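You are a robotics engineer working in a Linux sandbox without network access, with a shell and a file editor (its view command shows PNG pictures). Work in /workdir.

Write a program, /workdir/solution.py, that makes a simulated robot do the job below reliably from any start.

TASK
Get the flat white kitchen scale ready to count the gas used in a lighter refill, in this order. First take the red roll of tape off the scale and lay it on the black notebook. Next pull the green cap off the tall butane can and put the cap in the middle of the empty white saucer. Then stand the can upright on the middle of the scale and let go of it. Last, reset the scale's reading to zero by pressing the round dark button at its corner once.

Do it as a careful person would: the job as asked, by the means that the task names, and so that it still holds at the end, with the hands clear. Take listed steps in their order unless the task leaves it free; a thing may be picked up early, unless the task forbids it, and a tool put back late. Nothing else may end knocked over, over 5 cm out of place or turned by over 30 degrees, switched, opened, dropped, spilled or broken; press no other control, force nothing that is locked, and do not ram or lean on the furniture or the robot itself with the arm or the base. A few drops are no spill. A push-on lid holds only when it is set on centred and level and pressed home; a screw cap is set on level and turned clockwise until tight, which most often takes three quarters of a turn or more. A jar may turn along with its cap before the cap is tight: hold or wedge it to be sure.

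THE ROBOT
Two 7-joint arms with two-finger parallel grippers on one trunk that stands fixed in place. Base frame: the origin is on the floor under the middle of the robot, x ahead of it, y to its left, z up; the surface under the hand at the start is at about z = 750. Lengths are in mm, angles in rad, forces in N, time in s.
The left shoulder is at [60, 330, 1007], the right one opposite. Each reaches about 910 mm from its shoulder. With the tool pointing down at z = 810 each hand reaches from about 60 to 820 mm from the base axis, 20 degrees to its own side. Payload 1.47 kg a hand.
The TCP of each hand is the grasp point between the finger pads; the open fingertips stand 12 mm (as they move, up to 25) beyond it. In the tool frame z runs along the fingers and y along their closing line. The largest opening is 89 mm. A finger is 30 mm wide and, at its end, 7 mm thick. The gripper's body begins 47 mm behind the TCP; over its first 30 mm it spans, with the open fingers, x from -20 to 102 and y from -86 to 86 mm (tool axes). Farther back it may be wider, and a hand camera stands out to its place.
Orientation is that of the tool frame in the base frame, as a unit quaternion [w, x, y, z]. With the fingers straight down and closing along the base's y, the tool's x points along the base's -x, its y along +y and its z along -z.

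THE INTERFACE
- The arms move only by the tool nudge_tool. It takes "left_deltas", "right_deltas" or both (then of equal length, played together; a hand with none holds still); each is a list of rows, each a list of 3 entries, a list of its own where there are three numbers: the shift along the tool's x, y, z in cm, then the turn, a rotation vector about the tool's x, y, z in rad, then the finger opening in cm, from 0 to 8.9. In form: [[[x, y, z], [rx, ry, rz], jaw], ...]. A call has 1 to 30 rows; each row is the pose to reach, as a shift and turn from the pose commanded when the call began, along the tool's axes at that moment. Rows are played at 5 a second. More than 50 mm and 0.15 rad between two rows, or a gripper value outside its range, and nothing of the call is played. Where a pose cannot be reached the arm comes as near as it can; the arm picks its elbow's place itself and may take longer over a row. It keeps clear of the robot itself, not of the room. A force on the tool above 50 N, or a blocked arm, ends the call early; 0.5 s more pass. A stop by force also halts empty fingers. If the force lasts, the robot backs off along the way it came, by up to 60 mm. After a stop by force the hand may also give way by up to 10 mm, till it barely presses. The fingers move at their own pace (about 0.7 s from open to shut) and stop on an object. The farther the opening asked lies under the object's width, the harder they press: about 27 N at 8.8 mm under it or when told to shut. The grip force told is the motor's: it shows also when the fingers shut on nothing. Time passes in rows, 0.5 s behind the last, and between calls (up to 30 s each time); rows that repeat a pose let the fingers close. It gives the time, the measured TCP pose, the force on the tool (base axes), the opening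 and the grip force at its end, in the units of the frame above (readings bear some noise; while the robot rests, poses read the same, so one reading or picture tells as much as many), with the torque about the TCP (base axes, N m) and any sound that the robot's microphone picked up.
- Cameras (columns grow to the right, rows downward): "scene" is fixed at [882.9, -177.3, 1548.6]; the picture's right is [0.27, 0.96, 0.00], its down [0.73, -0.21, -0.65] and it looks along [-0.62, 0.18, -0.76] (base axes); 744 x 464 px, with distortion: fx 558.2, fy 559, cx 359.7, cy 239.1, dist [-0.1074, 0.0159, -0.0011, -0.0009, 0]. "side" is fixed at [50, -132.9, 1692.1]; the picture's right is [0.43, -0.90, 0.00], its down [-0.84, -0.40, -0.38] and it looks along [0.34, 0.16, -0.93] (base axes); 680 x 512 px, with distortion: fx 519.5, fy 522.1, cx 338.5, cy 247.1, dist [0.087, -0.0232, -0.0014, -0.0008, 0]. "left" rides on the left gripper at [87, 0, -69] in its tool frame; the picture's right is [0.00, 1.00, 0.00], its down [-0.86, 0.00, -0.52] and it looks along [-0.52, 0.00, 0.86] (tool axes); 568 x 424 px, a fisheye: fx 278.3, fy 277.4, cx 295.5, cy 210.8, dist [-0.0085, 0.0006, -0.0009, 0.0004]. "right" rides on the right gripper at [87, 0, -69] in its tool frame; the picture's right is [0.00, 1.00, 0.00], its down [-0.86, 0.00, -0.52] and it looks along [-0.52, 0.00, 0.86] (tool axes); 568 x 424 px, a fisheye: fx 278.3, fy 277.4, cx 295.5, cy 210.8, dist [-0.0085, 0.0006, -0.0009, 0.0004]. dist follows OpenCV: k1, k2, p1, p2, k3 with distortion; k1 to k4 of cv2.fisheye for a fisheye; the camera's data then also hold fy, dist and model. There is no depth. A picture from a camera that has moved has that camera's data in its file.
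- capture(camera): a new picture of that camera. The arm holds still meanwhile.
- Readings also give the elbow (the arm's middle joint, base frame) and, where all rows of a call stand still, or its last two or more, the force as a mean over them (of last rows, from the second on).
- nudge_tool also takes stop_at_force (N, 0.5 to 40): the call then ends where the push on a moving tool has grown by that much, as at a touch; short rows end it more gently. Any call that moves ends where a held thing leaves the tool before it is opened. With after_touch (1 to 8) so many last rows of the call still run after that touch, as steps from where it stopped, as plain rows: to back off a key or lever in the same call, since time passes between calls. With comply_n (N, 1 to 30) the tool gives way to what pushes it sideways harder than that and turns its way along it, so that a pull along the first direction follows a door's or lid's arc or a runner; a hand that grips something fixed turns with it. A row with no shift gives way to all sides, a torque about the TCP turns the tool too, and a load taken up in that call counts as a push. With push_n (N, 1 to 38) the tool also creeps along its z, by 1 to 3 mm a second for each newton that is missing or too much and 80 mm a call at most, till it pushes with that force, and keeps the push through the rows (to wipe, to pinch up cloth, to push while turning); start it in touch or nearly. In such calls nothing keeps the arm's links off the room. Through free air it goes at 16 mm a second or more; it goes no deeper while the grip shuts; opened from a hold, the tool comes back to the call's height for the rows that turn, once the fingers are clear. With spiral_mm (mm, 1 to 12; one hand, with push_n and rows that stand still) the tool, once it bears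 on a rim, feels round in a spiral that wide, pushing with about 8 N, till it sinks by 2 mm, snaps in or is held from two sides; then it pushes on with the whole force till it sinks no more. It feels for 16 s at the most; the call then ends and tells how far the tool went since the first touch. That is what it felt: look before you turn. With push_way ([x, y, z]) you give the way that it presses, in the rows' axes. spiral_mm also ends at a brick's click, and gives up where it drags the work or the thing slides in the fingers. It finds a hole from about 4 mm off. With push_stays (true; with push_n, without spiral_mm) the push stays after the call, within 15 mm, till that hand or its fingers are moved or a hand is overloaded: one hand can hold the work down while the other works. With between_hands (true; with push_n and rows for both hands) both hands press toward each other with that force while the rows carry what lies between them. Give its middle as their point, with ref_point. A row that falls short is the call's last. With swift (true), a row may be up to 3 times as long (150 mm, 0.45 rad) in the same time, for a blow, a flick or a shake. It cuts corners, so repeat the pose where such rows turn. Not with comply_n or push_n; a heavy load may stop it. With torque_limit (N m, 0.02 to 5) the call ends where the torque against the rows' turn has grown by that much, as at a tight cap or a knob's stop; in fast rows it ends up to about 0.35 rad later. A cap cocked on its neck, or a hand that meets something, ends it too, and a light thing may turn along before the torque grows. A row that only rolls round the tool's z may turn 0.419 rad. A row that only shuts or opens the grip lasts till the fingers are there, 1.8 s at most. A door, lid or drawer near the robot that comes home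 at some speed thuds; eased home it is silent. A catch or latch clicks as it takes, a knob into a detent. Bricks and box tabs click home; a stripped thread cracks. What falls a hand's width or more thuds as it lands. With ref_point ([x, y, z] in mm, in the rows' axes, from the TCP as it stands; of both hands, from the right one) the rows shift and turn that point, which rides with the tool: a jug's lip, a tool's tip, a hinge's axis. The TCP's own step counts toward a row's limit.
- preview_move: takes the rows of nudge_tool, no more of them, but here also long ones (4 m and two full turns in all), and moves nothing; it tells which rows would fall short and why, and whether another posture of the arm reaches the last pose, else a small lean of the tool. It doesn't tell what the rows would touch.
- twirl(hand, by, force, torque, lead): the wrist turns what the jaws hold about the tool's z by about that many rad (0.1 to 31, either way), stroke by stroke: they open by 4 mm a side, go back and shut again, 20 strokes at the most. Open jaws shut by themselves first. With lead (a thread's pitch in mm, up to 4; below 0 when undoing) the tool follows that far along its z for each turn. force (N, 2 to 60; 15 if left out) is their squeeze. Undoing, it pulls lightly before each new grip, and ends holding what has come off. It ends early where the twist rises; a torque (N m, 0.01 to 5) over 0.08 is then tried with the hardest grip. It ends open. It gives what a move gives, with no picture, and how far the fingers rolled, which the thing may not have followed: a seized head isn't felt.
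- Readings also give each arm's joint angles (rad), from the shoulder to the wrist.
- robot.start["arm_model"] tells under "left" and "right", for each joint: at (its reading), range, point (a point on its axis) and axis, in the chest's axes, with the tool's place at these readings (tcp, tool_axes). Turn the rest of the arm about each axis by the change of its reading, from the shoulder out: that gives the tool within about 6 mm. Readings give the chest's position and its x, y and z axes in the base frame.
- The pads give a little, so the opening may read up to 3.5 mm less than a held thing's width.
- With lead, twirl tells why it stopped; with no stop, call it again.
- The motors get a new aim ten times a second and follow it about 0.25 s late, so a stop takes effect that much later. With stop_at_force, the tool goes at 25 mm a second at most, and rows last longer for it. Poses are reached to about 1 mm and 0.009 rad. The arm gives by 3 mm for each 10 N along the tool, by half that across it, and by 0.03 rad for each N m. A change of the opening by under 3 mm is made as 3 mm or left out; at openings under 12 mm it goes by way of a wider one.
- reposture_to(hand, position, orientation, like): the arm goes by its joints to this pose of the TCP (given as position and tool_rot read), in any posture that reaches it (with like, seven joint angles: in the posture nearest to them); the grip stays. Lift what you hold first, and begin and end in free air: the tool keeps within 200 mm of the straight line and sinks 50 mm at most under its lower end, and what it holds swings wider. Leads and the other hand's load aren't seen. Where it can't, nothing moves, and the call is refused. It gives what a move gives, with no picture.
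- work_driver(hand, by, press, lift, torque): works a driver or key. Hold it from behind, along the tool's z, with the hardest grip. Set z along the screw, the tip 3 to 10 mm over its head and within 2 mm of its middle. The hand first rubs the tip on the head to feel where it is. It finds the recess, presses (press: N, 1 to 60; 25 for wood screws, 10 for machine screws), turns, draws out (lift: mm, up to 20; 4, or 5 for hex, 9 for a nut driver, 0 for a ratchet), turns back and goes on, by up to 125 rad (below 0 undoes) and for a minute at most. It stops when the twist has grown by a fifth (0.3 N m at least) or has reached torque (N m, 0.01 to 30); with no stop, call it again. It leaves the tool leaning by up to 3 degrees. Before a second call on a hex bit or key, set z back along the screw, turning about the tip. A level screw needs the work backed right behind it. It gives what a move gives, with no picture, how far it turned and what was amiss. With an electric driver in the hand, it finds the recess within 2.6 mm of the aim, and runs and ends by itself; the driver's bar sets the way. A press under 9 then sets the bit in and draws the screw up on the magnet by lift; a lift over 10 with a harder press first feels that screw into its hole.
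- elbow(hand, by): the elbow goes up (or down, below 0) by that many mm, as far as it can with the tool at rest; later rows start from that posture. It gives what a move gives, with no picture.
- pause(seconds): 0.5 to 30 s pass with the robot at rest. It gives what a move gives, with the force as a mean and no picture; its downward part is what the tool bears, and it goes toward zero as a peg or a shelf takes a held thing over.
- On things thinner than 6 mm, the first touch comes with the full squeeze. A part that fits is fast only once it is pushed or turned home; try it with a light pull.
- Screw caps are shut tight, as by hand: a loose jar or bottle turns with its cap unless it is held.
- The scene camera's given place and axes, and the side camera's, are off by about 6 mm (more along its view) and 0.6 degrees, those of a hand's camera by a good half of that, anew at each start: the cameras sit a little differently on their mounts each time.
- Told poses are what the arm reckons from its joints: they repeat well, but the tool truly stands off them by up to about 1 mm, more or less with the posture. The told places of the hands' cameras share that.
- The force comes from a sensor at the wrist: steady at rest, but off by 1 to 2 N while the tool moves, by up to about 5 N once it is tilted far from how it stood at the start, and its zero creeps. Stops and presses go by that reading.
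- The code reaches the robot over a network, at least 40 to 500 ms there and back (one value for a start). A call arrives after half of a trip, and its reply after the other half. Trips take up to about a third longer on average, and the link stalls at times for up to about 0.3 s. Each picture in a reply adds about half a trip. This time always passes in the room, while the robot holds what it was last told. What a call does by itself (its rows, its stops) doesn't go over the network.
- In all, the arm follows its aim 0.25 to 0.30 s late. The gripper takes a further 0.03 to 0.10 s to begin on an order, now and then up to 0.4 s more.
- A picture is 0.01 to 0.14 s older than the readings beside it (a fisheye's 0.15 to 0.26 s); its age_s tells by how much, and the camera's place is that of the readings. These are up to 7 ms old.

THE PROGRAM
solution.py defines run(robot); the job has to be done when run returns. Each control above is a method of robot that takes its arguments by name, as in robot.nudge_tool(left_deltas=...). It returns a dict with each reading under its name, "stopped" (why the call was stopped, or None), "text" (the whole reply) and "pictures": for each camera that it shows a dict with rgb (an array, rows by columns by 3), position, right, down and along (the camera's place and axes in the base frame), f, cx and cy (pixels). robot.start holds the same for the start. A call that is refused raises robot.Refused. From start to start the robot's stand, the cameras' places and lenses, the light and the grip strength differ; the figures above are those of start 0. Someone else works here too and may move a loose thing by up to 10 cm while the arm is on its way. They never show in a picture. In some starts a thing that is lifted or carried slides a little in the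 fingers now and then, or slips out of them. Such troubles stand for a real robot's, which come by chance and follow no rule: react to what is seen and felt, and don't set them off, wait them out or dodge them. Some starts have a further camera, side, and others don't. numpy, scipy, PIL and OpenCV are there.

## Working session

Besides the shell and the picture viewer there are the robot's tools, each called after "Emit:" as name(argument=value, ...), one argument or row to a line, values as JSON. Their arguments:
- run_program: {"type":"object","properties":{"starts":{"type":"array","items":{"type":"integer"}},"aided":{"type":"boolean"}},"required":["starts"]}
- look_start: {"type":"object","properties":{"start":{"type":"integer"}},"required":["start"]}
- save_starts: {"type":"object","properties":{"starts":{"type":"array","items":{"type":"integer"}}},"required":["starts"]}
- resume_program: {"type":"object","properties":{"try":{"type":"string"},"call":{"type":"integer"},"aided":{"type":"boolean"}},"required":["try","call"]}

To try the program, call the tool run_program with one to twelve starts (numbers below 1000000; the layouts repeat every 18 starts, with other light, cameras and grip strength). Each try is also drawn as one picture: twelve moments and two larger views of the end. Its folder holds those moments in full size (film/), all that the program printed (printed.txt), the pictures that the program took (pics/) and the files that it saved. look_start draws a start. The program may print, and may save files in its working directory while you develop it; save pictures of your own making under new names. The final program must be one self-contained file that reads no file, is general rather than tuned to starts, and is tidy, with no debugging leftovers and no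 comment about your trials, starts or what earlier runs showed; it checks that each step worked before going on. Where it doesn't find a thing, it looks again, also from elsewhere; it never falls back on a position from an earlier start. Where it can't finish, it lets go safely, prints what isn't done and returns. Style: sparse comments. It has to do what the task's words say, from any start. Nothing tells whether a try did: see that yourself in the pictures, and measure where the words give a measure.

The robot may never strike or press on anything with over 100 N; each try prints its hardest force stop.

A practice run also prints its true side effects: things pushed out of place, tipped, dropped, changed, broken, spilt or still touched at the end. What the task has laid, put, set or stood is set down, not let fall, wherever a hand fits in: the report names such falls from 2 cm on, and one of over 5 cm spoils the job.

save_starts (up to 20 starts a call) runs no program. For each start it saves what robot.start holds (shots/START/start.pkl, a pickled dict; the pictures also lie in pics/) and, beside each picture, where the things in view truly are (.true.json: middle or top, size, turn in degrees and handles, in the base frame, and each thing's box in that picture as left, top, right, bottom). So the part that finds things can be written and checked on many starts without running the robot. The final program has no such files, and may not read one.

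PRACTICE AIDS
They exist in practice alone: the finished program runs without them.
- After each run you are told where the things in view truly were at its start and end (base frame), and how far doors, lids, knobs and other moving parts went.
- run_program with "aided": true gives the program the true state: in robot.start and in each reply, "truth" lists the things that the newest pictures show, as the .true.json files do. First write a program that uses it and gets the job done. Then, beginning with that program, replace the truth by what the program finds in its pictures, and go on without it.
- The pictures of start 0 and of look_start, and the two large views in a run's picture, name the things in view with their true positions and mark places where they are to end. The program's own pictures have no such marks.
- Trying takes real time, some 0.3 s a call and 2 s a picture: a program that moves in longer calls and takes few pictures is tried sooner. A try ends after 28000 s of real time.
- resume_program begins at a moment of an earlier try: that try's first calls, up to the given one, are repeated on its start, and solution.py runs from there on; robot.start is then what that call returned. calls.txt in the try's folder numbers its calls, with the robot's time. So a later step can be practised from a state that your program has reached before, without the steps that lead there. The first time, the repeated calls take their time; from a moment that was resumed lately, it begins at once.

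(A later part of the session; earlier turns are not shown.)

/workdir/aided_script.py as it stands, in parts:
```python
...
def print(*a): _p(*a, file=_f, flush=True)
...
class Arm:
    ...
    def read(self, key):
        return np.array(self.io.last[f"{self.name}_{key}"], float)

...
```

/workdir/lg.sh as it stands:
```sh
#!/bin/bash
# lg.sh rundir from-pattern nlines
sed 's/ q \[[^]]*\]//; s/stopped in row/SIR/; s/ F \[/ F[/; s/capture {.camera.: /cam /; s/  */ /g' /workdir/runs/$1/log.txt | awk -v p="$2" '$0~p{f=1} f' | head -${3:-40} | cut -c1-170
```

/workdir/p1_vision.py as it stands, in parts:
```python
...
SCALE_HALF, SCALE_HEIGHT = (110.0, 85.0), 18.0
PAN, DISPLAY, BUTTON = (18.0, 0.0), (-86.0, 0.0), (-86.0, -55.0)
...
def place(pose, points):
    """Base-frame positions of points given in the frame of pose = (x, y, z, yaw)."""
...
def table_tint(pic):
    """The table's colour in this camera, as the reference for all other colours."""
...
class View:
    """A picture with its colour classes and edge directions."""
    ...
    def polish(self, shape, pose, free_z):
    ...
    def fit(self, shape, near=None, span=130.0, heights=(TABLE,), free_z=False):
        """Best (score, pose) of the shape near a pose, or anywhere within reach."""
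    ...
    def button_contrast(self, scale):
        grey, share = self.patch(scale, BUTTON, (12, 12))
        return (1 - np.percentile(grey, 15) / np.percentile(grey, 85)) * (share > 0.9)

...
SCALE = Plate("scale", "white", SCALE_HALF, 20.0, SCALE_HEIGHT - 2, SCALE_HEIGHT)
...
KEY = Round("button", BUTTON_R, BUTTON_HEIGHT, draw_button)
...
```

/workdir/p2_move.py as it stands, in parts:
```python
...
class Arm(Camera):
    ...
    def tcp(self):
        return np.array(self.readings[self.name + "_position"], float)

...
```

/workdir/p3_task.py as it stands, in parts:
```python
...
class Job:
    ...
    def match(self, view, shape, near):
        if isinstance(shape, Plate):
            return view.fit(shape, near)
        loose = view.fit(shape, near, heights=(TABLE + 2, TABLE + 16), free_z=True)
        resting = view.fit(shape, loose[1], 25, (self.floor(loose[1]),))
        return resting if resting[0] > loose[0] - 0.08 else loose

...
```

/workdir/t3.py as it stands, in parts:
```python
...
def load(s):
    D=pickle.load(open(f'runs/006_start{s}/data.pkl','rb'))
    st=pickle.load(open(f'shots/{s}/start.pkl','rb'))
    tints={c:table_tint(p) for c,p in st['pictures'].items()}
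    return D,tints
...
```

Emit:
run_program(
  starts=[1,5,7,9,12,13,14,15,16,17,18,19],
  aided=true,
)

```text
start 1: the program ran to its end; ended at 118 s after 96 calls; force stops 0; side effects: none; picture: runs/009_start1/film.png
truly, at the start (base frame, mm): insulating tape middle [418.0, 100.0, 777.0], turned -90.0 degrees; notebook middle [380.0, -200.0, 756.0], turned -90.0 degrees; butane can middle [619.0, 108.0, 828.0], turned -90.0 degrees; kitchen scale pan top [418.0, 100.0, 768.0], turned -90.0 degrees; kitchen scale tare button middle [314.0, 45.0, 769.0], slid to -0.0 (shut 0.0, open 2.0); can cap middle [618.0, 107.0, 911.0], turned -90.0 degrees; lighter cover middle [635.0, -66.0, 764.0], turned -4.0 degrees; parts saucer middle [410.0, 350.0, 760.0], turned -90.0 degrees; candle snuffer middle [586.0, -266.0, 766.0], turned -78.0 degrees; lighter cover middle [625.0, 7.0, 764.0], turned 3.0 degrees; kitchen scale middle [400.0, 100.0, 759.0], turned -90.0 degrees; gas lighter middle [692.0, -70.0, 757.0], turned -4.0 degrees; lighter trigger middle [658.0, -65.0, 759.0], turned -90.0 degrees; gas lighter middle [681.0, 10.0, 757.0], turned 3.0 degrees; lighter trigger middle [648.0, 11.0, 759.0], turned -90.0 degrees; lighter collar middle [706.0, -78.0, 759.0], turned -1.0 degrees
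truly, at the end (base frame, mm): insulating tape middle [377.0, -204.0, 772.0], turned -110.0 degrees; notebook middle [380.0, -200.0, 756.0], turned -90.0 degrees; butane can middle [415.0, 103.0, 846.0], turned -77.0 degrees; kitchen scale pan top [418.0, 100.0, 768.0], turned -90.0 degrees; kitchen scale tare button middle [314.0, 45.0, 769.0], slid to -0.0 (shut 0.0, open 2.0); butane can stem middle [415.0, 103.0, 933.0], slid to -0.0 (shut 0.0, open 3.0); kitchen scale middle [400.0, 100.0, 759.0], turned -90.0 degrees; can cap middle [411.0, 351.0, 776.0], turned -90.0 degrees; parts saucer middle [410.0, 350.0, 760.0], turned -90.0 degrees; yellow lighter flame lever middle [643.0, 336.0, 760.0], turned to 0.0 degrees (shut -14.0, open 14.0); yellow lighter gas lever middle [649.0, 351.0, 762.0], slid to -0.0 (shut 0.0, open 4.0); lighter cover middle [648.0, 435.0, 755.0], turned 58.0 degrees; lighter cover middle [625.0, 7.0, 764.0], turned 3.0 degrees; gas lighter middle [712.0, 367.0, 758.0], turned 12.0 degrees; gas hose middle [680.0, 360.0, 757.0]; ignition wire middle [686.0, 365.0, 761.0]
truly, parts that move: kitchen scale tare button slides from 0 (shut) to 2 (open) mm: -0 at the start, -0 to -0 on the way, -0 at the end; yellow lighter gas lever slides from 0 (shut) to 4 (open) mm: -0 at the start, -0 to -0 on the way, -0 at the end; butane can stem slides from 0 (shut) to 3 (open) mm: -0 at the start, -0 to -0 on the way, -0 at the end; yellow lighter flame lever turns from -14 (shut) to 14 (open) degrees: 0 at the start, 0 to 0 on the way, 0 at the end
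Done: the scale bears the open can and reads zero.

start 5: the program ran to its end; ended at 142 s after 96 calls; force stops 0; side effects: none; picture: runs/009_start5/film.png
truly, at the start (base frame, mm): insulating tape middle [418.0, 50.0, 777.0], turned -90.0 degrees; notebook middle [380.0, -250.0, 756.0], turned -90.0 degrees; butane can middle [619.0, 58.0, 828.0], turned -90.0 degrees; kitchen scale pan top [418.0, 50.0, 768.0], turned -90.0 degrees; kitchen scale tare button middle [314.0, -5.0, 769.0], slid to -0.0 (shut 0.0, open 2.0); can cap middle [618.0, 57.0, 911.0], turned -90.0 degrees; parts saucer middle [410.0, 300.0, 760.0], turned -90.0 degrees; kitchen scale middle [400.0, 50.0, 759.0], turned -90.0 degrees; nozzle insulator middle [637.0, 245.0, 754.0], turned -62.0 degrees; small screwdriver middle [675.0, 193.0, 758.0], turned 51.0 degrees; yellow lighter flame lever middle [643.0, 286.0, 760.0], turned to 0.0 degrees (shut -14.0, open 14.0); yellow lighter gas lever middle [649.0, 301.0, 762.0], slid to -0.0 (shut 0.0, open 4.0); gas lighter middle [713.0, 317.0, 758.0], turned 12.0 degrees; gas hose middle [680.0, 310.0, 757.0]; ignition wire middle [686.0, 315.0, 761.0]; lighter cover middle [648.0, 384.0, 755.0], turned 58.0 degrees
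truly, at the end (base frame, mm): insulating tape middle [379.0, -255.0, 772.0], turned -110.0 degrees; notebook middle [380.0, -250.0, 756.0], turned -90.0 degrees; butane can middle [419.0, 55.0, 846.0], turned -79.0 degrees; kitchen scale pan top [418.0, 50.0, 768.0], turned -90.0 degrees; kitchen scale tare button middle [314.0, -5.0, 769.0], slid to -0.0 (shut 0.0, open 2.0); butane can stem middle [419.0, 55.0, 933.0], slid to -0.0 (shut 0.0, open 3.0); kitchen scale middle [400.0, 50.0, 759.0], turned -90.0 degrees; can cap middle [411.0, 301.0, 776.0], turned -90.0 degrees; parts saucer middle [410.0, 300.0, 760.0], turned -90.0 degrees; yellow lighter flame lever middle [643.0, 286.0, 760.0], turned to 0.0 degrees (shut -14.0, open 14.0); yellow lighter gas lever middle [649.0, 301.0, 762.0], slid to -0.0 (shut 0.0, open 4.0); lighter cover middle [648.0, 384.0, 755.0], turned 58.0 degrees; nozzle insulator middle [637.0, 245.0, 754.0], turned -62.0 degrees; lighter cover middle [625.0, -43.0, 764.0], turned 3.0 degrees; gas lighter middle [713.0, 317.0, 758.0], turned 12.0 degrees; gas hose middle [680.0, 310.0, 757.0]
truly, parts that move: kitchen scale tare button slides from 0 (shut) to 2 (open) mm: -0 at the start, -0 to -0 on the way, -0 at the end; yellow lighter flame lever turns from -14 (shut) to 14 (open) degrees: 0 at the start, 0 to 0 on the way, 0 at the end; yellow lighter gas lever slides from 0 (shut) to 4 (open) mm: -0 at the start, -0 to -0 on the way, -0 at the end; butane can stem slides from 0 (shut) to 3 (open) mm: -0 at the start, -0 to -0 on the way, -0 at the end
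Done: the scale bears the open can and reads zero.

start 7: the program ran to its end; ended at 124 s after 91 calls; force stops 0; side effects: none; picture: runs/009_start7/film.png
truly, at the start (base frame, mm): insulating tape middle [418.0, 100.0, 777.0], turned -90.0 degrees; notebook middle [380.0, -200.0, 756.0], turned -90.0 degrees; butane can middle [619.0, 108.0, 828.0], turned -90.0 degrees; kitchen scale pan top [418.0, 100.0, 768.0], turned -90.0 degrees; kitchen scale tare button middle [314.0, 45.0, 769.0], slid to -0.0 (shut 0.0, open 2.0); parts saucer middle [410.0, 350.0, 760.0], turned -90.0 degrees; can cap middle [618.0, 107.0, 911.0], turned -90.0 degrees; kitchen scale middle [400.0, 100.0, 759.0], turned -90.0 degrees; yellow lighter flame lever middle [643.0, 336.0, 760.0], turned to 0.0 degrees (shut -14.0, open 14.0); yellow lighter gas lever middle [649.0, 351.0, 762.0], slid to -0.0 (shut 0.0, open 4.0); small screwdriver middle [675.0, 243.0, 758.0], turned 51.0 degrees; lighter cover middle [625.0, 7.0, 764.0], turned 3.0 degrees; lighter cover middle [635.0, -67.0, 764.0], turned -4.0 degrees
truly, at the end (base frame, mm): insulating tape middle [382.0, -203.0, 772.0], turned -110.0 degrees; notebook middle [380.0, -200.0, 756.0], turned -90.0 degrees; butane can middle [422.0, 102.0, 846.0], turned -78.0 degrees; kitchen scale pan top [418.0, 100.0, 768.0], turned -90.0 degrees; kitchen scale tare button middle [314.0, 45.0, 769.0], slid to -0.0 (shut 0.0, open 2.0); butane can stem middle [422.0, 102.0, 933.0], slid to -0.0 (shut 0.0, open 3.0); kitchen scale middle [400.0, 100.0, 759.0], turned -90.0 degrees; can cap middle [410.0, 349.0, 776.0], turned -90.0 degrees; parts saucer middle [410.0, 350.0, 760.0], turned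 -90.0 degrees; yellow lighter flame lever middle [643.0, 336.0, 760.0], turned to 0.0 degrees (shut -14.0, open 14.0); yellow lighter gas lever middle [649.0, 351.0, 762.0], slid to -0.0 (shut 0.0, open 4.0); lighter cover middle [648.0, 434.0, 755.0], turned 58.0 degrees; lighter cover middle [625.0, 7.0, 764.0], turned 3.0 degrees; gas lighter middle [713.0, 367.0, 758.0], turned 12.0 degrees; gas hose middle [680.0, 360.0, 757.0]; ignition wire middle [686.0, 365.0, 761.0]
truly, parts that move: kitchen scale tare button slides from 0 (shut) to 2 (open) mm: -0 at the start, -0 to -0 on the way, -0 at the end; yellow lighter flame lever turns from -14 (shut) to 14 (open) degrees: 0 at the start, 0 to 0 on the way, 0 at the end; yellow lighter gas lever slides from 0 (shut) to 4 (open) mm: -0 at the start, -0 to -0 on the way, -0 at the end; butane can stem slides from 0 (shut) to 3 (open) mm: -0 at the start, -0 to -0 on the way, -0 at the end
Done: the scale bears the open can and reads zero.

start 9: the program ran to its end; ended at 127 s after 91 calls; force stops 0; side effects: none; picture: runs/009_start9/film.png
truly, at the start (base frame, mm): insulating tape middle [418.0, 0.0, 777.0], turned -90.0 degrees; notebook middle [380.0, -300.0, 756.0], turned -90.0 degrees; butane can middle [619.0, 8.0, 828.0], turned -90.0 degrees; kitchen scale pan top [418.0, 0.0, 768.0], turned -90.0 degrees; kitchen scale tare button middle [314.0, -55.0, 769.0], slid to -0.0 (shut 0.0, open 2.0); can cap middle [618.0, 7.0, 911.0], turned -90.0 degrees; parts saucer middle [410.0, 250.0, 760.0], turned -90.0 degrees; kitchen scale middle [400.0, 0.0, 759.0], turned -90.0 degrees; lighter cover middle [625.0, -93.0, 764.0], turned 3.0 degrees; lighter cover middle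 [635.0, -167.0, 764.0], turned -4.0 degrees; gas lighter middle [681.0, -90.0, 757.0], turned 3.0 degrees; gas lighter middle [692.0, -170.0, 757.0], turned -4.0 degrees; lighter trigger middle [648.0, -89.0, 759.0], turned -90.0 degrees; lighter trigger middle [658.0, -166.0, 759.0], turned -90.0 degrees; small screwdriver middle [675.0, 143.0, 758.0], turned 51.0 degrees; lighter collar middle [697.0, -96.0, 759.0], turned 5.0 degrees
truly, at the end (base frame, mm): insulating tape middle [380.0, -300.0, 772.0], turned -110.0 degrees; notebook middle [380.0, -300.0, 756.0], turned -90.0 degrees; butane can middle [421.0, 3.0, 846.0], turned -78.0 degrees; kitchen scale pan top [418.0, 0.0, 768.0], turned -90.0 degrees; kitchen scale tare button middle [314.0, -55.0, 769.0], slid to -0.0 (shut 0.0, open 2.0); butane can stem middle [421.0, 3.0, 933.0], slid to -0.0 (shut 0.0, open 3.0); kitchen scale middle [400.0, 0.0, 759.0], turned -90.0 degrees; can cap middle [411.0, 252.0, 776.0], turned -90.0 degrees; parts saucer middle [410.0, 250.0, 760.0], turned -90.0 degrees; yellow lighter flame lever middle [643.0, 236.0, 760.0], turned to 0.0 degrees (shut -14.0, open 14.0); yellow lighter gas lever middle [649.0, 251.0, 762.0], slid to -0.0 (shut 0.0, open 4.0); lighter cover middle [648.0, 334.0, 755.0], turned 58.0 degrees; lighter cover middle [625.0, -93.0, 764.0], turned 3.0 degrees; gas lighter middle [712.0, 267.0, 758.0], turned 12.0 degrees; gas hose middle [680.0, 260.0, 757.0]; ignition wire middle [686.0, 265.0, 761.0]
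truly, parts that move: kitchen scale tare button slides from 0 (shut) to 2 (open) mm: -0 at the start, -0 to -0 on the way, -0 at the end; yellow lighter flame lever turns from -14 (shut) to 14 (open) degrees: 0 at the start, 0 to 0 on the way, 0 at the end; yellow lighter gas lever slides from 0 (shut) to 4 (open) mm: -0 at the start, -0 to -0 on the way, -0 at the end; butane can stem slides from 0 (shut) to 3 (open) mm: -0 at the start, -0 to -0 on the way, -0 at the end
Done: the scale bears the open can and reads zero.

start 12: the program ran to its end; ended at 122 s after 97 calls; force stops 0; side effects: none; picture: runs/009_start12/film.png
truly, at the start (base frame, mm): insulating tape middle [418.0, 100.0, 777.0], turned -90.0 degrees; notebook middle [380.0, -200.0, 756.0], turned -90.0 degrees; butane can middle [619.0, 108.0, 828.0], turned -90.0 degrees; kitchen scale pan top [418.0, 100.0, 768.0], turned -90.0 degrees; kitchen scale tare button middle [314.0, 45.0, 769.0], slid to -0.0 (shut 0.0, open 2.0); parts saucer middle [410.0, 350.0, 760.0], turned -90.0 degrees; can cap middle [618.0, 107.0, 911.0], turned -90.0 degrees; lighter cover middle [635.0, -66.0, 764.0], turned -4.0 degrees; candle snuffer middle [586.0, -266.0, 766.0], turned -78.0 degrees; nozzle insulator middle [637.0, 295.0, 754.0], turned -62.0 degrees; gas lighter middle [692.0, -70.0, 757.0], turned -4.0 degrees; lighter cover middle [648.0, 435.0, 755.0], turned 58.0 degrees; lighter cover middle [625.0, 7.0, 764.0], turned 3.0 degrees; lighter trigger middle [658.0, -65.0, 759.0], turned -90.0 degrees; gas lighter middle [712.0, 367.0, 758.0], turned 12.0 degrees; ignition wire middle [686.0, 365.0, 761.0]
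truly, at the end (base frame, mm): insulating tape middle [382.0, -202.0, 772.0], turned -106.0 degrees; notebook middle [380.0, -200.0, 756.0], turned -90.0 degrees; butane can middle [416.0, 99.0, 846.0], turned -78.0 degrees; kitchen scale pan top [418.0, 100.0, 768.0], turned -90.0 degrees; kitchen scale tare button middle [314.0, 45.0, 769.0], slid to -0.0 (shut 0.0, open 2.0); butane can stem middle [416.0, 99.0, 933.0], slid to -0.0 (shut 0.0, open 3.0); kitchen scale middle [400.0, 100.0, 759.0], turned -90.0 degrees; can cap middle [411.0, 350.0, 776.0], turned -86.0 degrees; parts saucer middle [410.0, 350.0, 760.0], turned -90.0 degrees; yellow lighter flame lever middle [643.0, 336.0, 760.0], turned to 0.0 degrees (shut -14.0, open 14.0); yellow lighter gas lever middle [649.0, 351.0, 762.0], slid to -0.0 (shut 0.0, open 4.0); lighter cover middle [648.0, 435.0, 755.0], turned 58.0 degrees; nozzle insulator middle [637.0, 295.0, 754.0], turned -62.0 degrees; lighter cover middle [625.0, 7.0, 764.0], turned 3.0 degrees; gas lighter middle [712.0, 367.0, 758.0], turned 12.0 degrees; gas hose middle [680.0, 360.0, 757.0]
truly, parts that move: kitchen scale tare button slides from 0 (shut) to 2 (open) mm: -0 at the start, -0 to -0 on the way, -0 at the end; yellow lighter gas lever slides from 0 (shut) to 4 (open) mm: -0 at the start, -0 to -0 on the way, -0 at the end; yellow lighter flame lever turns from -14 (shut) to 14 (open) degrees: 0 at the start, 0 to 0 on the way, 0 at the end; butane can stem slides from 0 (shut) to 3 (open) mm: -0 at the start, -0 to -0 on the way, -0 at the end
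Done: the scale bears the open can and reads zero.

start 13: the program ran to its end; ended at 116 s after 94 calls; force stops 0; side effects: none; picture: runs/009_start13/film.png
truly, at the start (base frame, mm): insulating tape middle [418.0, 50.0, 777.0], turned -90.0 degrees; notebook middle [380.0, -250.0, 756.0], turned -90.0 degrees; butane can middle [619.0, 58.0, 828.0], turned -90.0 degrees; kitchen scale pan top [418.0, 50.0, 768.0], turned -90.0 degrees; kitchen scale tare button middle [314.0, -5.0, 769.0], slid to -0.0 (shut 0.0, open 2.0); parts saucer middle [410.0, 300.0, 760.0], turned -90.0 degrees; can cap middle [618.0, 57.0, 911.0], turned -90.0 degrees; kitchen scale middle [400.0, 50.0, 759.0], turned -90.0 degrees; nozzle insulator middle [637.0, 245.0, 754.0], turned -62.0 degrees; yellow lighter flame lever middle [643.0, 286.0, 760.0], turned to 0.0 degrees (shut -14.0, open 14.0); yellow lighter gas lever middle [649.0, 301.0, 762.0], slid to -0.0 (shut 0.0, open 4.0); small screwdriver middle [675.0, 193.0, 758.0], turned 51.0 degrees; yellow lighter igniter button middle [658.0, 313.0, 760.0], slid to -0.0 (shut 0.0, open 4.0); lighter cover middle [648.0, 384.0, 755.0], turned 58.0 degrees; gas lighter middle [713.0, 317.0, 758.0], turned 12.0 degrees; gas hose middle [680.0, 310.0, 757.0]
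truly, at the end (base frame, mm): insulating tape middle [379.0, -253.0, 772.0], turned -109.0 degrees; notebook middle [380.0, -250.0, 756.0], turned -90.0 degrees; butane can middle [421.0, 53.0, 846.0], turned -79.0 degrees; kitchen scale pan top [418.0, 50.0, 768.0], turned -90.0 degrees; kitchen scale tare button middle [314.0, -5.0, 769.0], slid to -0.0 (shut 0.0, open 2.0); butane can stem middle [421.0, 53.0, 933.0], slid to -0.0 (shut 0.0, open 3.0); kitchen scale middle [400.0, 50.0, 759.0], turned -90.0 degrees; can cap middle [412.0, 301.0, 776.0], turned -87.0 degrees; parts saucer middle [410.0, 300.0, 760.0], turned -90.0 degrees; yellow lighter flame lever middle [643.0, 286.0, 760.0], turned to 0.0 degrees (shut -14.0, open 14.0); yellow lighter gas lever middle [649.0, 301.0, 762.0], slid to -0.0 (shut 0.0, open 4.0); lighter cover middle [648.0, 384.0, 755.0], turned 58.0 degrees; yellow lighter igniter button middle [658.0, 313.0, 760.0], slid to -0.0 (shut 0.0, open 4.0); nozzle insulator middle [637.0, 245.0, 754.0], turned -62.0 degrees; lighter cover middle [625.0, -43.0, 764.0], turned 3.0 degrees; gas lighter middle [713.0, 317.0, 758.0], turned 12.0 degrees
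truly, parts that move: kitchen scale tare button slides from 0 (shut) to 2 (open) mm: -0 at the start, -0 to -0 on the way, -0 at the end; yellow lighter flame lever turns from -14 (shut) to 14 (open) degrees: 0 at the start, 0 to 0 on the way, 0 at the end; yellow lighter gas lever slides from 0 (shut) to 4 (open) mm: -0 at the start, -0 to -0 on the way, -0 at the end; yellow lighter igniter button slides from 0 (shut) to 4 (open) mm: -0 at the start, -0 to -0 on the way, -0 at the end; butane can stem slides from 0 (shut) to 3 (open) mm: -0 at the start, -0 to -0 on the way, -0 at the end
Done: the scale bears the open can and reads zero.

start 14: the program ran to its end; ended at 127 s after 91 calls; force stops 0; side effects: none; picture: runs/009_start14/film.png
truly, at the start (base frame, mm): insulating tape middle [418.0, 100.0, 777.0], turned -90.0 degrees; notebook middle [380.0, -200.0, 756.0], turned -90.0 degrees; butane can middle [619.0, 108.0, 828.0], turned -90.0 degrees; kitchen scale pan top [418.0, 100.0, 768.0], turned -90.0 degrees; kitchen scale tare button middle [314.0, 45.0, 769.0], slid to -0.0 (shut 0.0, open 2.0); can cap middle [618.0, 107.0, 911.0], turned -90.0 degrees; kitchen scale middle [400.0, 100.0, 759.0], turned -90.0 degrees; parts saucer middle [410.0, 350.0, 760.0], turned -90.0 degrees; lighter cover middle [635.0, -67.0, 764.0], turned -4.0 degrees; lighter cover middle [625.0, 7.0, 764.0], turned 3.0 degrees; candle snuffer middle [586.0, -267.0, 766.0], turned -78.0 degrees; gas lighter middle [692.0, -70.0, 757.0], turned -4.0 degrees; lighter trigger middle [658.0, -66.0, 759.0], turned -90.0 degrees; gas lighter middle [681.0, 10.0, 757.0], turned 3.0 degrees; lighter trigger middle [648.0, 11.0, 759.0],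 turned -90.0 degrees
truly, at the end (base frame, mm): insulating tape middle [379.0, -201.0, 772.0], turned -110.0 degrees; notebook middle [380.0, -200.0, 756.0], turned -90.0 degrees; butane can middle [421.0, 102.0, 846.0], turned -76.0 degrees; kitchen scale pan top [418.0, 100.0, 768.0], turned -90.0 degrees; kitchen scale tare button middle [314.0, 45.0, 769.0], slid to -0.0 (shut 0.0, open 2.0); butane can stem middle [421.0, 102.0, 933.0], slid to -0.0 (shut 0.0, open 3.0); kitchen scale middle [400.0, 100.0, 759.0], turned -90.0 degrees; can cap middle [408.0, 351.0, 776.0], turned -89.0 degrees; parts saucer middle [410.0, 350.0, 760.0], turned -90.0 degrees; yellow lighter flame lever middle [643.0, 336.0, 760.0], turned to 0.0 degrees (shut -14.0, open 14.0); yellow lighter gas lever middle [649.0, 351.0, 762.0], slid to -0.0 (shut 0.0, open 4.0); lighter cover middle [648.0, 434.0, 755.0], turned 58.0 degrees; lighter cover middle [625.0, 7.0, 764.0], turned 3.0 degrees; gas lighter middle [713.0, 367.0, 758.0], turned 12.0 degrees; gas hose middle [680.0, 360.0, 757.0]; ignition wire middle [686.0, 365.0, 761.0]
truly, parts that move: kitchen scale tare button slides from 0 (shut) to 2 (open) mm: -0 at the start, -0 to -0 on the way, -0 at the end; yellow lighter flame lever turns from -14 (shut) to 14 (open) degrees: 0 at the start, 0 to 0 on the way, 0 at the end; yellow lighter gas lever slides from 0 (shut) to 4 (open) mm: -0 at the start, -0 to -0 on the way, -0 at the end; butane can stem slides from 0 (shut) to 3 (open) mm: -0 at the start, -0 to -0 on the way, -0 at the end
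Done: the scale bears the open can and reads zero.

start 15: the program ran to its end; ended at 104 s after 91 calls; force stops 0; side effects: none; picture: runs/009_start15/film.png
truly, at the start (base frame, mm): insulating tape middle [418.0, 50.0, 777.0], turned -90.0 degrees; notebook middle [380.0, -250.0, 756.0], turned -90.0 degrees; butane can middle [619.0, 58.0, 828.0], turned -90.0 degrees; kitchen scale pan top [418.0, 50.0, 768.0], turned -90.0 degrees; kitchen scale tare button middle [314.0, -5.0, 769.0], slid to -0.0 (shut 0.0, open 2.0); can cap middle [618.0, 57.0, 911.0], turned -90.0 degrees; parts saucer middle [410.0, 300.0, 760.0], turned -90.0 degrees; kitchen scale middle [400.0, 50.0, 759.0], turned -90.0 degrees; lighter cover middle [625.0, -43.0, 764.0], turned 3.0 degrees; lighter cover middle [635.0, -117.0, 764.0], turned -4.0 degrees; gas lighter middle [681.0, -40.0, 757.0], turned 3.0 degrees; gas lighter middle [692.0, -120.0, 757.0], turned -4.0 degrees; lighter trigger middle [648.0, -39.0, 759.0], turned -90.0 degrees; lighter trigger middle [658.0, -116.0, 759.0], turned -90.0 degrees; yellow lighter gas lever middle [649.0, 301.0, 762.0], slid to -0.0 (shut 0.0, open 4.0)
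truly, at the end (base frame, mm): insulating tape middle [377.0, -253.0, 772.0], turned -110.0 degrees; notebook middle [380.0, -250.0, 756.0], turned -90.0 degrees; butane can middle [421.0, 55.0, 846.0], turned -79.0 degrees; kitchen scale pan top [418.0, 50.0, 768.0], turned -90.0 degrees; kitchen scale tare button middle [314.0, -5.0, 769.0], slid to -0.0 (shut 0.0, open 2.0); butane can stem middle [421.0, 55.0, 933.0], slid to -0.0 (shut 0.0, open 3.0); kitchen scale middle [400.0, 50.0, 759.0], turned -90.0 degrees; can cap middle [408.0, 300.0, 776.0], turned -90.0 degrees; parts saucer middle [410.0, 300.0, 760.0], turned -90.0 degrees; yellow lighter flame lever middle [643.0, 286.0, 760.0], turned to 0.0 degrees (shut -14.0, open 14.0); yellow lighter gas lever middle [649.0, 301.0, 762.0], slid to -0.0 (shut 0.0, open 4.0); lighter cover middle [648.0, 384.0, 755.0], turned 58.0 degrees; lighter cover middle [625.0, -43.0, 764.0], turned 3.0 degrees; gas lighter middle [713.0, 317.0, 758.0], turned 12.0 degrees; gas hose middle [680.0, 310.0, 757.0]; ignition wire middle [686.0, 315.0, 761.0]
truly, parts that move: kitchen scale tare button slides from 0 (shut) to 2 (open) mm: -0 at the start, -0 to -0 on the way, -0 at the end; yellow lighter gas lever slides from 0 (shut) to 4 (open) mm: -0 at the start, -0 to -0 on the way, -0 at the end; butane can stem slides from 0 (shut) to 3 (open) mm: -0 at the start, -0 to -0 on the way, -0 at the end; yellow lighter flame lever turns from -14 (shut) to 14 (open) degrees: 0 at the start, 0 to 0 on the way, 0 at the end
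Done: the scale bears the open can and reads zero.

start 16: the program ran to its end; ended at 143 s after 93 calls; force stops 0; side effects: none; picture: runs/009_start16/film.png
truly, at the start (base frame, mm): insulating tape middle [418.0, 50.0, 777.0], turned -90.0 degrees; notebook middle [380.0, -250.0, 756.0], turned -90.0 degrees; butane can middle [619.0, 58.0, 828.0], turned -90.0 degrees; kitchen scale pan top [418.0, 50.0, 768.0], turned -90.0 degrees; kitchen scale tare button middle [314.0, -5.0, 769.0], slid to -0.0 (shut 0.0, open 2.0); can cap middle [618.0, 57.0, 911.0], turned -90.0 degrees; parts saucer middle [410.0, 300.0, 760.0], turned -90.0 degrees; kitchen scale middle [400.0, 50.0, 759.0], turned -90.0 degrees; lighter cover middle [625.0, -43.0, 764.0], turned 3.0 degrees; lighter cover middle [635.0, -117.0, 764.0], turned -4.0 degrees
truly, at the end (base frame, mm): insulating tape middle [380.0, -252.0, 772.0], turned -109.0 degrees; notebook middle [380.0, -250.0, 756.0], turned -90.0 degrees; butane can middle [419.0, 48.0, 846.0], turned -79.0 degrees; kitchen scale pan top [418.0, 50.0, 768.0], turned -90.0 degrees; kitchen scale tare button middle [314.0, -5.0, 769.0], slid to -0.0 (shut 0.0, open 2.0); butane can stem middle [419.0, 48.0, 933.0], slid to -0.0 (shut 0.0, open 3.0); kitchen scale middle [400.0, 50.0, 759.0], turned -90.0 degrees; can cap middle [408.0, 301.0, 776.0], turned -90.0 degrees; parts saucer middle [410.0, 300.0, 760.0], turned -90.0 degrees; yellow lighter flame lever middle [643.0, 286.0, 760.0], turned to 0.0 degrees (shut -14.0, open 14.0); yellow lighter gas lever middle [649.0, 301.0, 762.0], slid to -0.0 (shut 0.0, open 4.0); lighter cover middle [648.0, 384.0, 755.0], turned 58.0 degrees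; nozzle insulator middle [637.0, 245.0, 754.0], turned -62.0 degrees; lighter cover middle [625.0, -43.0, 764.0], turned 3.0 degrees; gas lighter middle [713.0, 317.0, 758.0], turned 12.0 degrees; gas hose middle [680.0, 310.0, 757.0]
truly, parts that move: kitchen scale tare button slides from 0 (shut) to 2 (open) mm: -0 at the start, -0 to -0 on the way, -0 at the end; yellow lighter flame lever turns from -14 (shut) to 14 (open) degrees: 0 at the start, 0 to 0 on the way, 0 at the end; yellow lighter gas lever slides from 0 (shut) to 4 (open) mm: -0 at the start, -0 to -0 on the way, -0 at the end; butane can stem slides from 0 (shut) to 3 (open) mm: -0 at the start, -0 to -0 on the way, -0 at the end
Done: the scale bears the open can and reads zero.

start 17: the program ran to its end; ended at 109 s after 96 calls; force stops 0; side effects: none; picture: runs/009_start17/film.png
truly, at the start (base frame, mm): insulating tape middle [418.0, 50.0, 777.0], turned -90.0 degrees; notebook middle [380.0, -250.0, 756.0], turned -90.0 degrees; butane can middle [619.0, 58.0, 828.0], turned -90.0 degrees; kitchen scale pan top [418.0, 50.0, 768.0], turned -90.0 degrees; kitchen scale tare button middle [314.0, -5.0, 769.0], slid to -0.0 (shut 0.0, open 2.0); can cap middle [618.0, 57.0, 911.0], turned -90.0 degrees; parts saucer middle [410.0, 300.0, 760.0], turned -90.0 degrees; kitchen scale middle [400.0, 50.0, 759.0], turned -90.0 degrees; lighter cover middle [625.0, -43.0, 764.0], turned 3.0 degrees; lighter cover middle [635.0, -117.0, 764.0], turned -4.0 degrees; gas lighter middle [681.0, -40.0, 757.0], turned 3.0 degrees; lighter trigger middle [648.0, -39.0, 759.0], turned -90.0 degrees; gas lighter middle [692.0, -120.0, 757.0], turned -4.0 degrees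; lighter trigger middle [658.0, -116.0, 759.0], turned -90.0 degrees; yellow lighter gas lever middle [649.0, 301.0, 762.0], slid to -0.0 (shut 0.0, open 4.0); small screwdriver middle [675.0, 193.0, 758.0], turned 51.0 degrees
truly, at the end (base frame, mm): insulating tape middle [381.0, -253.0, 772.0], turned -110.0 degrees; notebook middle [380.0, -250.0, 756.0], turned -90.0 degrees; butane can middle [420.0, 52.0, 846.0], turned -78.0 degrees; kitchen scale pan top [418.0, 50.0, 768.0], turned -90.0 degrees; kitchen scale tare button middle [314.0, -5.0, 769.0], slid to -0.0 (shut 0.0, open 2.0); butane can stem middle [420.0, 52.0, 933.0], slid to -0.0 (shut 0.0, open 3.0); kitchen scale middle [400.0, 50.0, 759.0], turned -90.0 degrees; can cap middle [411.0, 301.0, 776.0], turned -90.0 degrees; parts saucer middle [410.0, 300.0, 760.0], turned -90.0 degrees; yellow lighter flame lever middle [643.0, 286.0, 760.0], turned to 0.0 degrees (shut -14.0, open 14.0); yellow lighter gas lever middle [649.0, 301.0, 762.0], slid to -0.0 (shut 0.0, open 4.0); lighter cover middle [648.0, 384.0, 755.0], turned 58.0 degrees; lighter cover middle [625.0, -43.0, 764.0], turned 3.0 degrees; gas lighter middle [713.0, 317.0, 758.0], turned 12.0 degrees; gas hose middle [680.0, 310.0, 757.0]; ignition wire middle [686.0, 315.0, 761.0]
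truly, parts that move: kitchen scale tare button slides from 0 (shut) to 2 (open) mm: -0 at the start, -0 to -0 on the way, -0 at the end; yellow lighter gas lever slides from 0 (shut) to 4 (open) mm: -0 at the start, -0 to -0 on the way, -0 at the end; yellow lighter flame lever turns from -14 (shut) to 14 (open) degrees: 0 at the start, 0 to 0 on the way, 0 at the end; butane can stem slides from 0 (shut) to 3 (open) mm: -0 at the start, -0 to -0 on the way, -0 at the end
Done: the scale bears the open can and reads zero.

start 18: the program ran to its end; ended at 120 s after 100 calls; force stops 0; side effects: none; picture: runs/009_start18/film.png
truly, at the start (base frame, mm): insulating tape middle [418.0, 0.0, 777.0], turned -90.0 degrees; notebook middle [380.0, -300.0, 756.0], turned -90.0 degrees; butane can middle [619.0, 8.0, 828.0], turned -90.0 degrees; kitchen scale pan top [418.0, 0.0, 768.0], turned -90.0 degrees; kitchen scale tare button middle [314.0, -55.0, 769.0], slid to -0.0 (shut 0.0, open 2.0); can cap middle [618.0, 7.0, 911.0], turned -90.0 degrees; parts saucer middle [410.0, 250.0, 760.0], turned -90.0 degrees; kitchen scale middle [400.0, 0.0, 759.0], turned -90.0 degrees; nozzle insulator middle [637.0, 195.0, 754.0], turned -62.0 degrees; yellow lighter flame lever middle [643.0, 236.0, 760.0], turned to 0.0 degrees (shut -14.0, open 14.0); yellow lighter gas lever middle [649.0, 251.0, 762.0], slid to -0.0 (shut 0.0, open 4.0); small screwdriver middle [675.0, 143.0, 758.0], turned 51.0 degrees; yellow lighter igniter button middle [658.0, 263.0, 760.0], slid to -0.0 (shut 0.0, open 4.0); lighter cover middle [635.0, -167.0, 764.0], turned -4.0 degrees; lighter cover middle [625.0, -93.0, 764.0], turned 3.0 degrees; gas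 lighter middle [712.0, 267.0, 758.0], turned 12.0 degrees
truly, at the end (base frame, mm): insulating tape middle [380.0, -303.0, 772.0], turned -110.0 degrees; notebook middle [380.0, -300.0, 756.0], turned -90.0 degrees; butane can middle [415.0, 4.0, 846.0], turned -80.0 degrees; kitchen scale pan top [418.0, 0.0, 768.0], turned -90.0 degrees; kitchen scale tare button middle [314.0, -55.0, 769.0], slid to -0.0 (shut 0.0, open 2.0); butane can stem middle [415.0, 4.0, 933.0], slid to -0.0 (shut 0.0, open 3.0); kitchen scale middle [400.0, 0.0, 759.0], turned -90.0 degrees; can cap middle [412.0, 251.0, 776.0], turned -90.0 degrees; parts saucer middle [410.0, 250.0, 760.0], turned -90.0 degrees; yellow lighter flame lever middle [643.0, 236.0, 760.0], turned to 0.0 degrees (shut -14.0, open 14.0); yellow lighter gas lever middle [649.0, 251.0, 762.0], slid to -0.0 (shut 0.0, open 4.0); lighter cover middle [648.0, 334.0, 755.0], turned 58.0 degrees; yellow lighter igniter button middle [658.0, 263.0, 760.0], slid to -0.0 (shut 0.0, open 4.0); nozzle insulator middle [637.0, 195.0, 754.0], turned -62.0 degrees; lighter cover middle [625.0, -93.0, 764.0], turned 3.0 degrees; gas lighter middle [712.0, 267.0, 758.0], turned 12.0 degrees
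truly, parts that move: kitchen scale tare button slides from 0 (shut) to 2 (open) mm: -0 at the start, -0 to -0 on the way, -0 at the end; yellow lighter flame lever turns from -14 (shut) to 14 (open) degrees: 0 at the start, 0 to 0 on the way, 0 at the end; yellow lighter gas lever slides from 0 (shut) to 4 (open) mm: -0 at the start, -0 to -0 on the way, -0 at the end; yellow lighter igniter button slides from 0 (shut) to 4 (open) mm: -0 at the start, -0 to -0 on the way, -0 at the end; butane can stem slides from 0 (shut) to 3 (open) mm: -0 at the start, -0 to -0 on the way, -0 at the end
Done: the scale bears the open can and reads zero.

start 19: the program ran to its end; ended at 116 s after 108 calls; force stops 0; side effects: none; picture: runs/009_start19/film.png
truly, at the start (base frame, mm): insulating tape middle [418.0, 100.0, 777.0], turned -90.0 degrees; notebook middle [380.0, -200.0, 756.0], turned -90.0 degrees; butane can middle [619.0, 108.0, 828.0], turned -90.0 degrees; kitchen scale pan top [418.0, 100.0, 768.0], turned -90.0 degrees; kitchen scale tare button middle [314.0, 45.0, 769.0], slid to -0.0 (shut 0.0, open 2.0); can cap middle [618.0, 107.0, 911.0], turned -90.0 degrees; kitchen scale middle [400.0, 100.0, 759.0], turned -90.0 degrees; parts saucer middle [410.0, 350.0, 760.0], turned -90.0 degrees; lighter cover middle [635.0, -67.0, 764.0], turned -4.0 degrees; lighter cover middle [625.0, 7.0, 764.0], turned 3.0 degrees; gas lighter middle [692.0, -70.0, 757.0], turned -4.0 degrees; lighter trigger middle [658.0, -66.0, 759.0], turned -90.0 degrees; gas lighter middle [681.0, 10.0, 757.0], turned 3.0 degrees; lighter trigger middle [648.0, 11.0, 759.0], turned -90.0 degrees; lighter collar middle [706.0, -78.0, 759.0],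 turned -2.0 degrees; lighter collar middle [697.0, 4.0, 759.0], turned 5.0 degrees
truly, at the end (base frame, mm): insulating tape middle [378.0, -203.0, 772.0], turned -110.0 degrees; notebook middle [380.0, -200.0, 756.0], turned -90.0 degrees; butane can middle [382.0, 100.0, 846.0], turned -74.0 degrees; kitchen scale pan top [418.0, 100.0, 768.0], turned -90.0 degrees; kitchen scale tare button middle [314.0, 45.0, 769.0], slid to -0.0 (shut 0.0, open 2.0); kitchen scale middle [400.0, 100.0, 759.0], turned -90.0 degrees; small screwdriver middle [675.0, 243.0, 758.0], turned 51.0 degrees; can cap middle [409.0, 349.0, 776.0], turned -86.0 degrees; lighter cover middle [625.0, 7.0, 764.0], turned 3.0 degrees; nozzle insulator middle [637.0, 295.0, 754.0], turned -62.0 degrees; parts saucer middle [410.0, 350.0, 760.0], turned -90.0 degrees; lighter trigger middle [648.0, 11.0, 759.0], turned -90.0 degrees; gas lighter middle [681.0, 10.0, 757.0], turned 3.0 degrees; yellow lighter flame lever middle [643.0, 336.0, 760.0], turned to 0.0 degrees (shut -14.0, open 14.0); yellow lighter gas lever middle [649.0, 351.0, 762.0], slid to -0.0 (shut 0.0, open 4.0); lighter collar middle [697.0, 4.0, 759.0], turned 5.0 degrees
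truly, parts that move: kitchen scale tare button slides from 0 (shut) to 2 (open) mm: -0 at the start, -0 to -0 on the way, -0 at the end; yellow lighter flame lever turns from -14 (shut) to 14 (open) degrees: 0 at the start, 0 to 0 on the way, 0 at the end; yellow lighter gas lever slides from 0 (shut) to 4 (open) mm: -0 at the start, -0 to -0 on the way, -0 at the end; yellow lighter igniter button slides from 0 (shut) to 4 (open) mm: -0 at the start, -0 to -0 on the way, -0 at the end; butane can stem slides from 0 (shut) to 3 (open) mm: -0 at the start, -0 to -0 on the way, -0 at the end
Stopped: the button could not be reached. Not done: zero the scale
```

```bash
cd /workdir && ./lg.sh 009_start19 "." 16; ./lg.sh 009_start19 "== tare" 14; python -c "
from PIL import Image
import numpy as np
fs=['runs/009_start19/pics/000_right.png','runs/009_start19/pics/000_left.png']
ims=[np.array(Image.open(f).convert('RGB')) for f in fs]
Image.fromarray(np.hstack(ims)).save('v/a.png')"
```

```text
 fit fingers 0.80 [ 409.6 220.6 1035.4] 
 fit fingers 0.88 [ 509.6 -78.6 1058.9] 
 fit scale 0.96 [399.4 101. 750. ] -0.4
 fit notebook 0.87 [ 377.6 -202. 750. ] -0.4
 fit saucer 0.95 [410. 350.6 750. ] 
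 fit tape 0.80 [417.2 102. 763.1] 
 fit tape 0.80 [417. 100. 768.] 
 fit can 0.67 [620.6 109.7 746.4] 
 fit can 0.66 [617.6 107.1 750. ] 
#1 reposture_to {'hand': 'left', 'position': [np.float64(381.40046655798443), np.float64(381.1295988802589), np.float64(1040.0)], 'orientation': [np.float64(-2.0307189909
#2 reposture_to {'hand': 'right', 'position': [np.float64(341.40046655798443), np.float64(-28.87040111974109), np.float64(1048.0)], 'orientation': [np.float64(-3.06116943
== move_tape
#3 cam 'right'}
 fit notebook 0.86 [ 373.6 -202. 750. ] -0.3
#4 cam 'right'}
 fit tape 0.79 [420.8 103. 757.7] 
== tare
#91 t=102.8 right 13 rows jaw 89 -> [ 404. -47.8 1030. ] F[ 0.1 0.1 -0.3] w 88.8 0.0 
#92 t=104.3 right 1 rows jaw 0 -> [ 404. -47.8 1030.1] F[-0.3 -0.1 0.1] w 0.0 22.5 
== aim_at_button
 free_heading 68.30435767078362
#93 t=105.2 right 1 rows jaw 0 -> [ 404. -47.8 1030.1] F[-0.5 0.2 -0.2] w 0.0 23.1 
#94 t=107.2 right 7 rows jaw 0 -> [ 487.9 153.7 1009.6] F[0.2 0. 0.2] w 0.0 22.5 
#95 t=108.3 right 2 rows jaw 0 -> [487.2 155.2 964.6] F[0. 0.1 0.2] w 0.0 22.6 
#96 cam 'right'}
 fit scale 0.78 [398.4 103.6 750. ] 
 fit button 0.31 [474. 155.6 768. ] 
 free_heading 78.30435767078362
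#97 t=110.2 right 4 rows jaw 0 -> [483. 159. 854.5] F[-0.2 -0.1 -0.2] w 0.0 23.5 
#98 cam 'right'}
```

View /workdir/v/a.png

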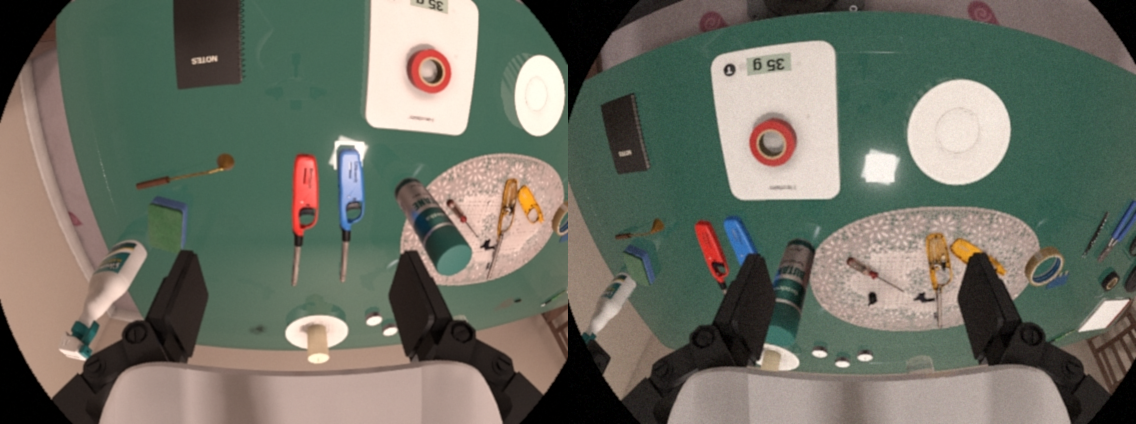

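```bash
cd /workdir && cat > t9.py <<'EOF'
import pickle, sys, numpy as np
from multiprocessing import Pool
exec(open('p1_vision.py').read())
def one(s):
    st = pickle.load(open(f'shots/{s}/start.pkl', 'rb')); out = []
    for c, pic in st['pictures'].items():
        v = View(pic, table_tint(pic)); sc, p = v.fit(SCALE)
        if abs(p[3]) > 1: p = p + [0, 0, 0, np.pi]
        out.append((c, sc, v.button_contrast(p), v.button_contrast(p + [0, 0, 0, np.pi]), s))
    return out
R = sum(Pool(8).map(one, range(38)), [])
for c in ('right', 'left', 'scene', 'side'):
    a = np.array([r[1:] for r in R if r[0] == c and r[1] > .5])
    print(c, len(a), 'true', np.sort(a[:, 1]).round(2)[[0,1,2,3,4,len(a)//2,-1]], 'false', np.sort(a[:, 2]).round(2)[-5:])
EOF
python t9.py; nproc
for s in 1 5 12 13 16 17 18 19; do echo "== $s"; grep -E "^==|TRUE (note|kitchen|parts)" runs/009_start$s/log.txt | awk '{printf "%s%s ", $2, ($1=="TRUE"? $0:"")}' | cut -c1-400; echo; done
```

```text
right 38 true [0.   0.47 0.51 0.51 0.52 0.61 0.65] false [0.02 0.02 0.02 0.02 0.02]
left 38 true [0.5  0.54 0.55 0.55 0.56 0.63 0.75] false [0.02 0.02 0.02 0.02 0.02]
scene 38 true [0.39 0.42 0.48 0.48 0.49 0.64 0.77] false [0.02 0.02 0.02 0.05 0.8 ]
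side 38 true [0.52 0.53 0.54 0.54 0.55 0.59 0.74] false [0.05 0.07 0.07 0.08 0.84]
2
== 1
move_tape pick_up put_down let_go move_cap pull_cap grasp_can put_down let_go stand_can carry_can let_go tare aim_at_button reads_zero 

== 5
move_tape pick_up put_down let_go move_cap pull_cap grasp_can put_down let_go stand_can carry_can let_go tare aim_at_button reads_zero 

== 12
move_tape pick_up put_down let_go move_cap pull_cap grasp_can put_down let_go stand_can carry_can let_go tare aim_at_button reads_zero 

== 13
move_tape pick_up put_down let_go move_cap pull_cap grasp_can put_down let_go stand_can carry_can let_go tare aim_at_button reads_zero 

== 16
move_tape pick_up put_down let_go move_cap pull_cap grasp_can put_down let_go stand_can carry_can let_go tare aim_at_button reads_zero 

== 17
move_tape pick_up put_down let_go move_cap pull_cap grasp_can put_down let_go stand_can carry_can let_go tare aim_at_button reads_zero 

== 18
move_tape pick_up put_down let_go move_cap pull_cap grasp_can put_down let_go stand_can carry_can let_go tare aim_at_button reads_zero 

== 19
move_tape pick_up put_down let_go move_cap pull_cap grasp_can put_down let_go stand_can carry_can let_go tare aim_at_button 
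```

```bash
cd /workdir && cat > t9.py <<'EOF'
import pickle, sys, numpy as np, time
from multiprocessing import Pool
exec(open('p1_vision.py').read())
def key(v, p):
    at = np.append(place(p, [*BUTTON, SCALE_HEIGHT]), 0)
    return v.polish(KEY, at, False)[0]
def one(s):
    st = pickle.load(open(f'shots/{s}/start.pkl', 'rb')); out = []
    for c, pic in st['pictures'].items():
        v = View(pic, table_tint(pic)); sc, p = v.fit(SCALE)
        if abs(p[3]) > 1: p = p + [0, 0, 0, np.pi]
        out.append((c, sc, key(v, p), key(v, p + [0, 0, 0, np.pi]), s))
    return out
R = sum(Pool(2).map(one, range(38)), [])
for c in ('right', 'left', 'scene', 'side'):
    a = np.array([r[1:] for r in R if r[0] == c and r[1] > .5])
    print(c, len(a), 'true', np.sort(a[:, 1]).round(2)[[0,1,2,3,4,len(a)//2,-1]], 'false', np.sort(a[:, 2]).round(2)[-5:])
EOF
python t9.py
cat > dist.py <<'EOF'
import sys, re, glob, numpy as np
# things that moved while not gripped, and slides in the grip
for d in sorted(glob.glob(f'runs/{sys.argv[1]}_start*'), key=lambda x: int(x.split('start')[1])):
    L = open(d + '/log.txt').read().split('\n'); out = []; pend = []; tcp = {}; jaw = {'left': 89, 'right': 89}; off = {}
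    for l in L:
        m = re.match(r'\s+TRUE (.*?) \[(.*?)\] (\S+) (\S+)', l)
        if m: pend.append((m[1], np.array(eval(m[2])), float(m[4]))); continue
        if not l.startswith('#'): continue
        m = re.match(r'#(\d+) t=\S+ (\w+) .*jaw (\d+).*?-> \[(.*?)\]', l)
        if m: tcp[m[2]] = np.array(m[4].split(), float); jaw[m[2]] = int(m[3])
        for name, p, tilt in pend:
            hs = [h for h in tcp if 0 < jaw[h] < 80 and np.linalg.norm((tcp[h] - p)[:2]) < 30]
            if not hs: out.append(f'{l.split()[0]} FREE {name} {p} tilt {tilt}')
            else:
                h = min(hs, key=lambda h: abs(tcp[h][2] - p[2] - 15)); o = p - tcp[h]
                if name in off and (np.linalg.norm(o - off[name]) > 4 or tilt > 4): out.append(f'{l.split()[0]} slide {name} {o.round()} tilt {tilt}')
                off[name] = o
        pend = []
    print(d.split('/')[1], '; '.join(out)[:600])
EOF
python dist.py 009; python dist.py 008
```

```text
right 38 true [0.33 0.78 0.78 0.78 0.79 0.81 0.88] false [0.35 0.36 0.36 0.37 0.38]
left 38 true [0.78 0.81 0.81 0.82 0.82 0.83 0.87] false [0.35 0.35 0.35 0.36 0.36]
scene 38 true [0.69 0.69 0.7  0.75 0.77 0.82 0.86] false [0.34 0.35 0.35 0.38 0.39]
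side 38 true [0.38 0.73 0.73 0.73 0.74 0.77 0.84] false [0.39 0.39 0.4  0.41 0.41]
009_start1 #38 slide can cap [ 0. -0. -8.] tilt 1.0; #81 FREE butane can [415. 103. 846.] tilt 0.0
009_start5 #81 FREE butane can [419.  55. 846.] tilt 0.0
009_start7 
009_start9 
009_start12 #39 slide can cap [ -0.  -0. -10.] tilt 2.0; #40 slide butane can [  0.   3. -10.] tilt 1.0
009_start13 
009_start14 
009_start15 
009_start16 
009_start17 
009_start18 #45 slide can cap [ 0.  0. -9.] tilt 1.0
009_start19 
008_start1 
008_start2 #5 FREE insulating tape [370.  61. 777.] tilt 0.0; #6 FREE insulating tape [352.  65. 777.] tilt 0.0; #7 FREE insulating tape [328.  70. 777.] tilt 0.0; #43 slide butane can [ -2.   3. -11.] tilt 2.0; #44 slide butane can [ -0.  -2. -21.] tilt 1.0; #51 FREE can cap [411. 289. 776.] tilt 0.0; #63 slide can cap [ 0.  0. -6.] tilt 0.0
008_start3 #39 slide can cap [ 1.  1. -6.] tilt 2.0
008_start4 #39 slide can cap [-0. -0. -6.] tilt 1.0
008_start5 
008_start6 #43 slide butane can [ 1.  5. 12.] tilt 3.0; #45 slide butane can [ 0. -3. -9.] tilt 2.0; #54 slide can cap [ 0. -1. -7.] tilt 1.0
008_start7 
008_start8 #84 FREE butane can [415.  54. 846.] tilt 0.0
008_start9 
008_start10 #82 FREE butane can [415. 101. 846.] tilt 0.0
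008_start11 #40 slide butane can [  0.  -1. -20.] tilt 1.0; #50 FREE can cap [411. 302. 776.] tilt 0.0; #80 FREE butane can [421.  51. 846.] tilt 0.0
008_start12 
```

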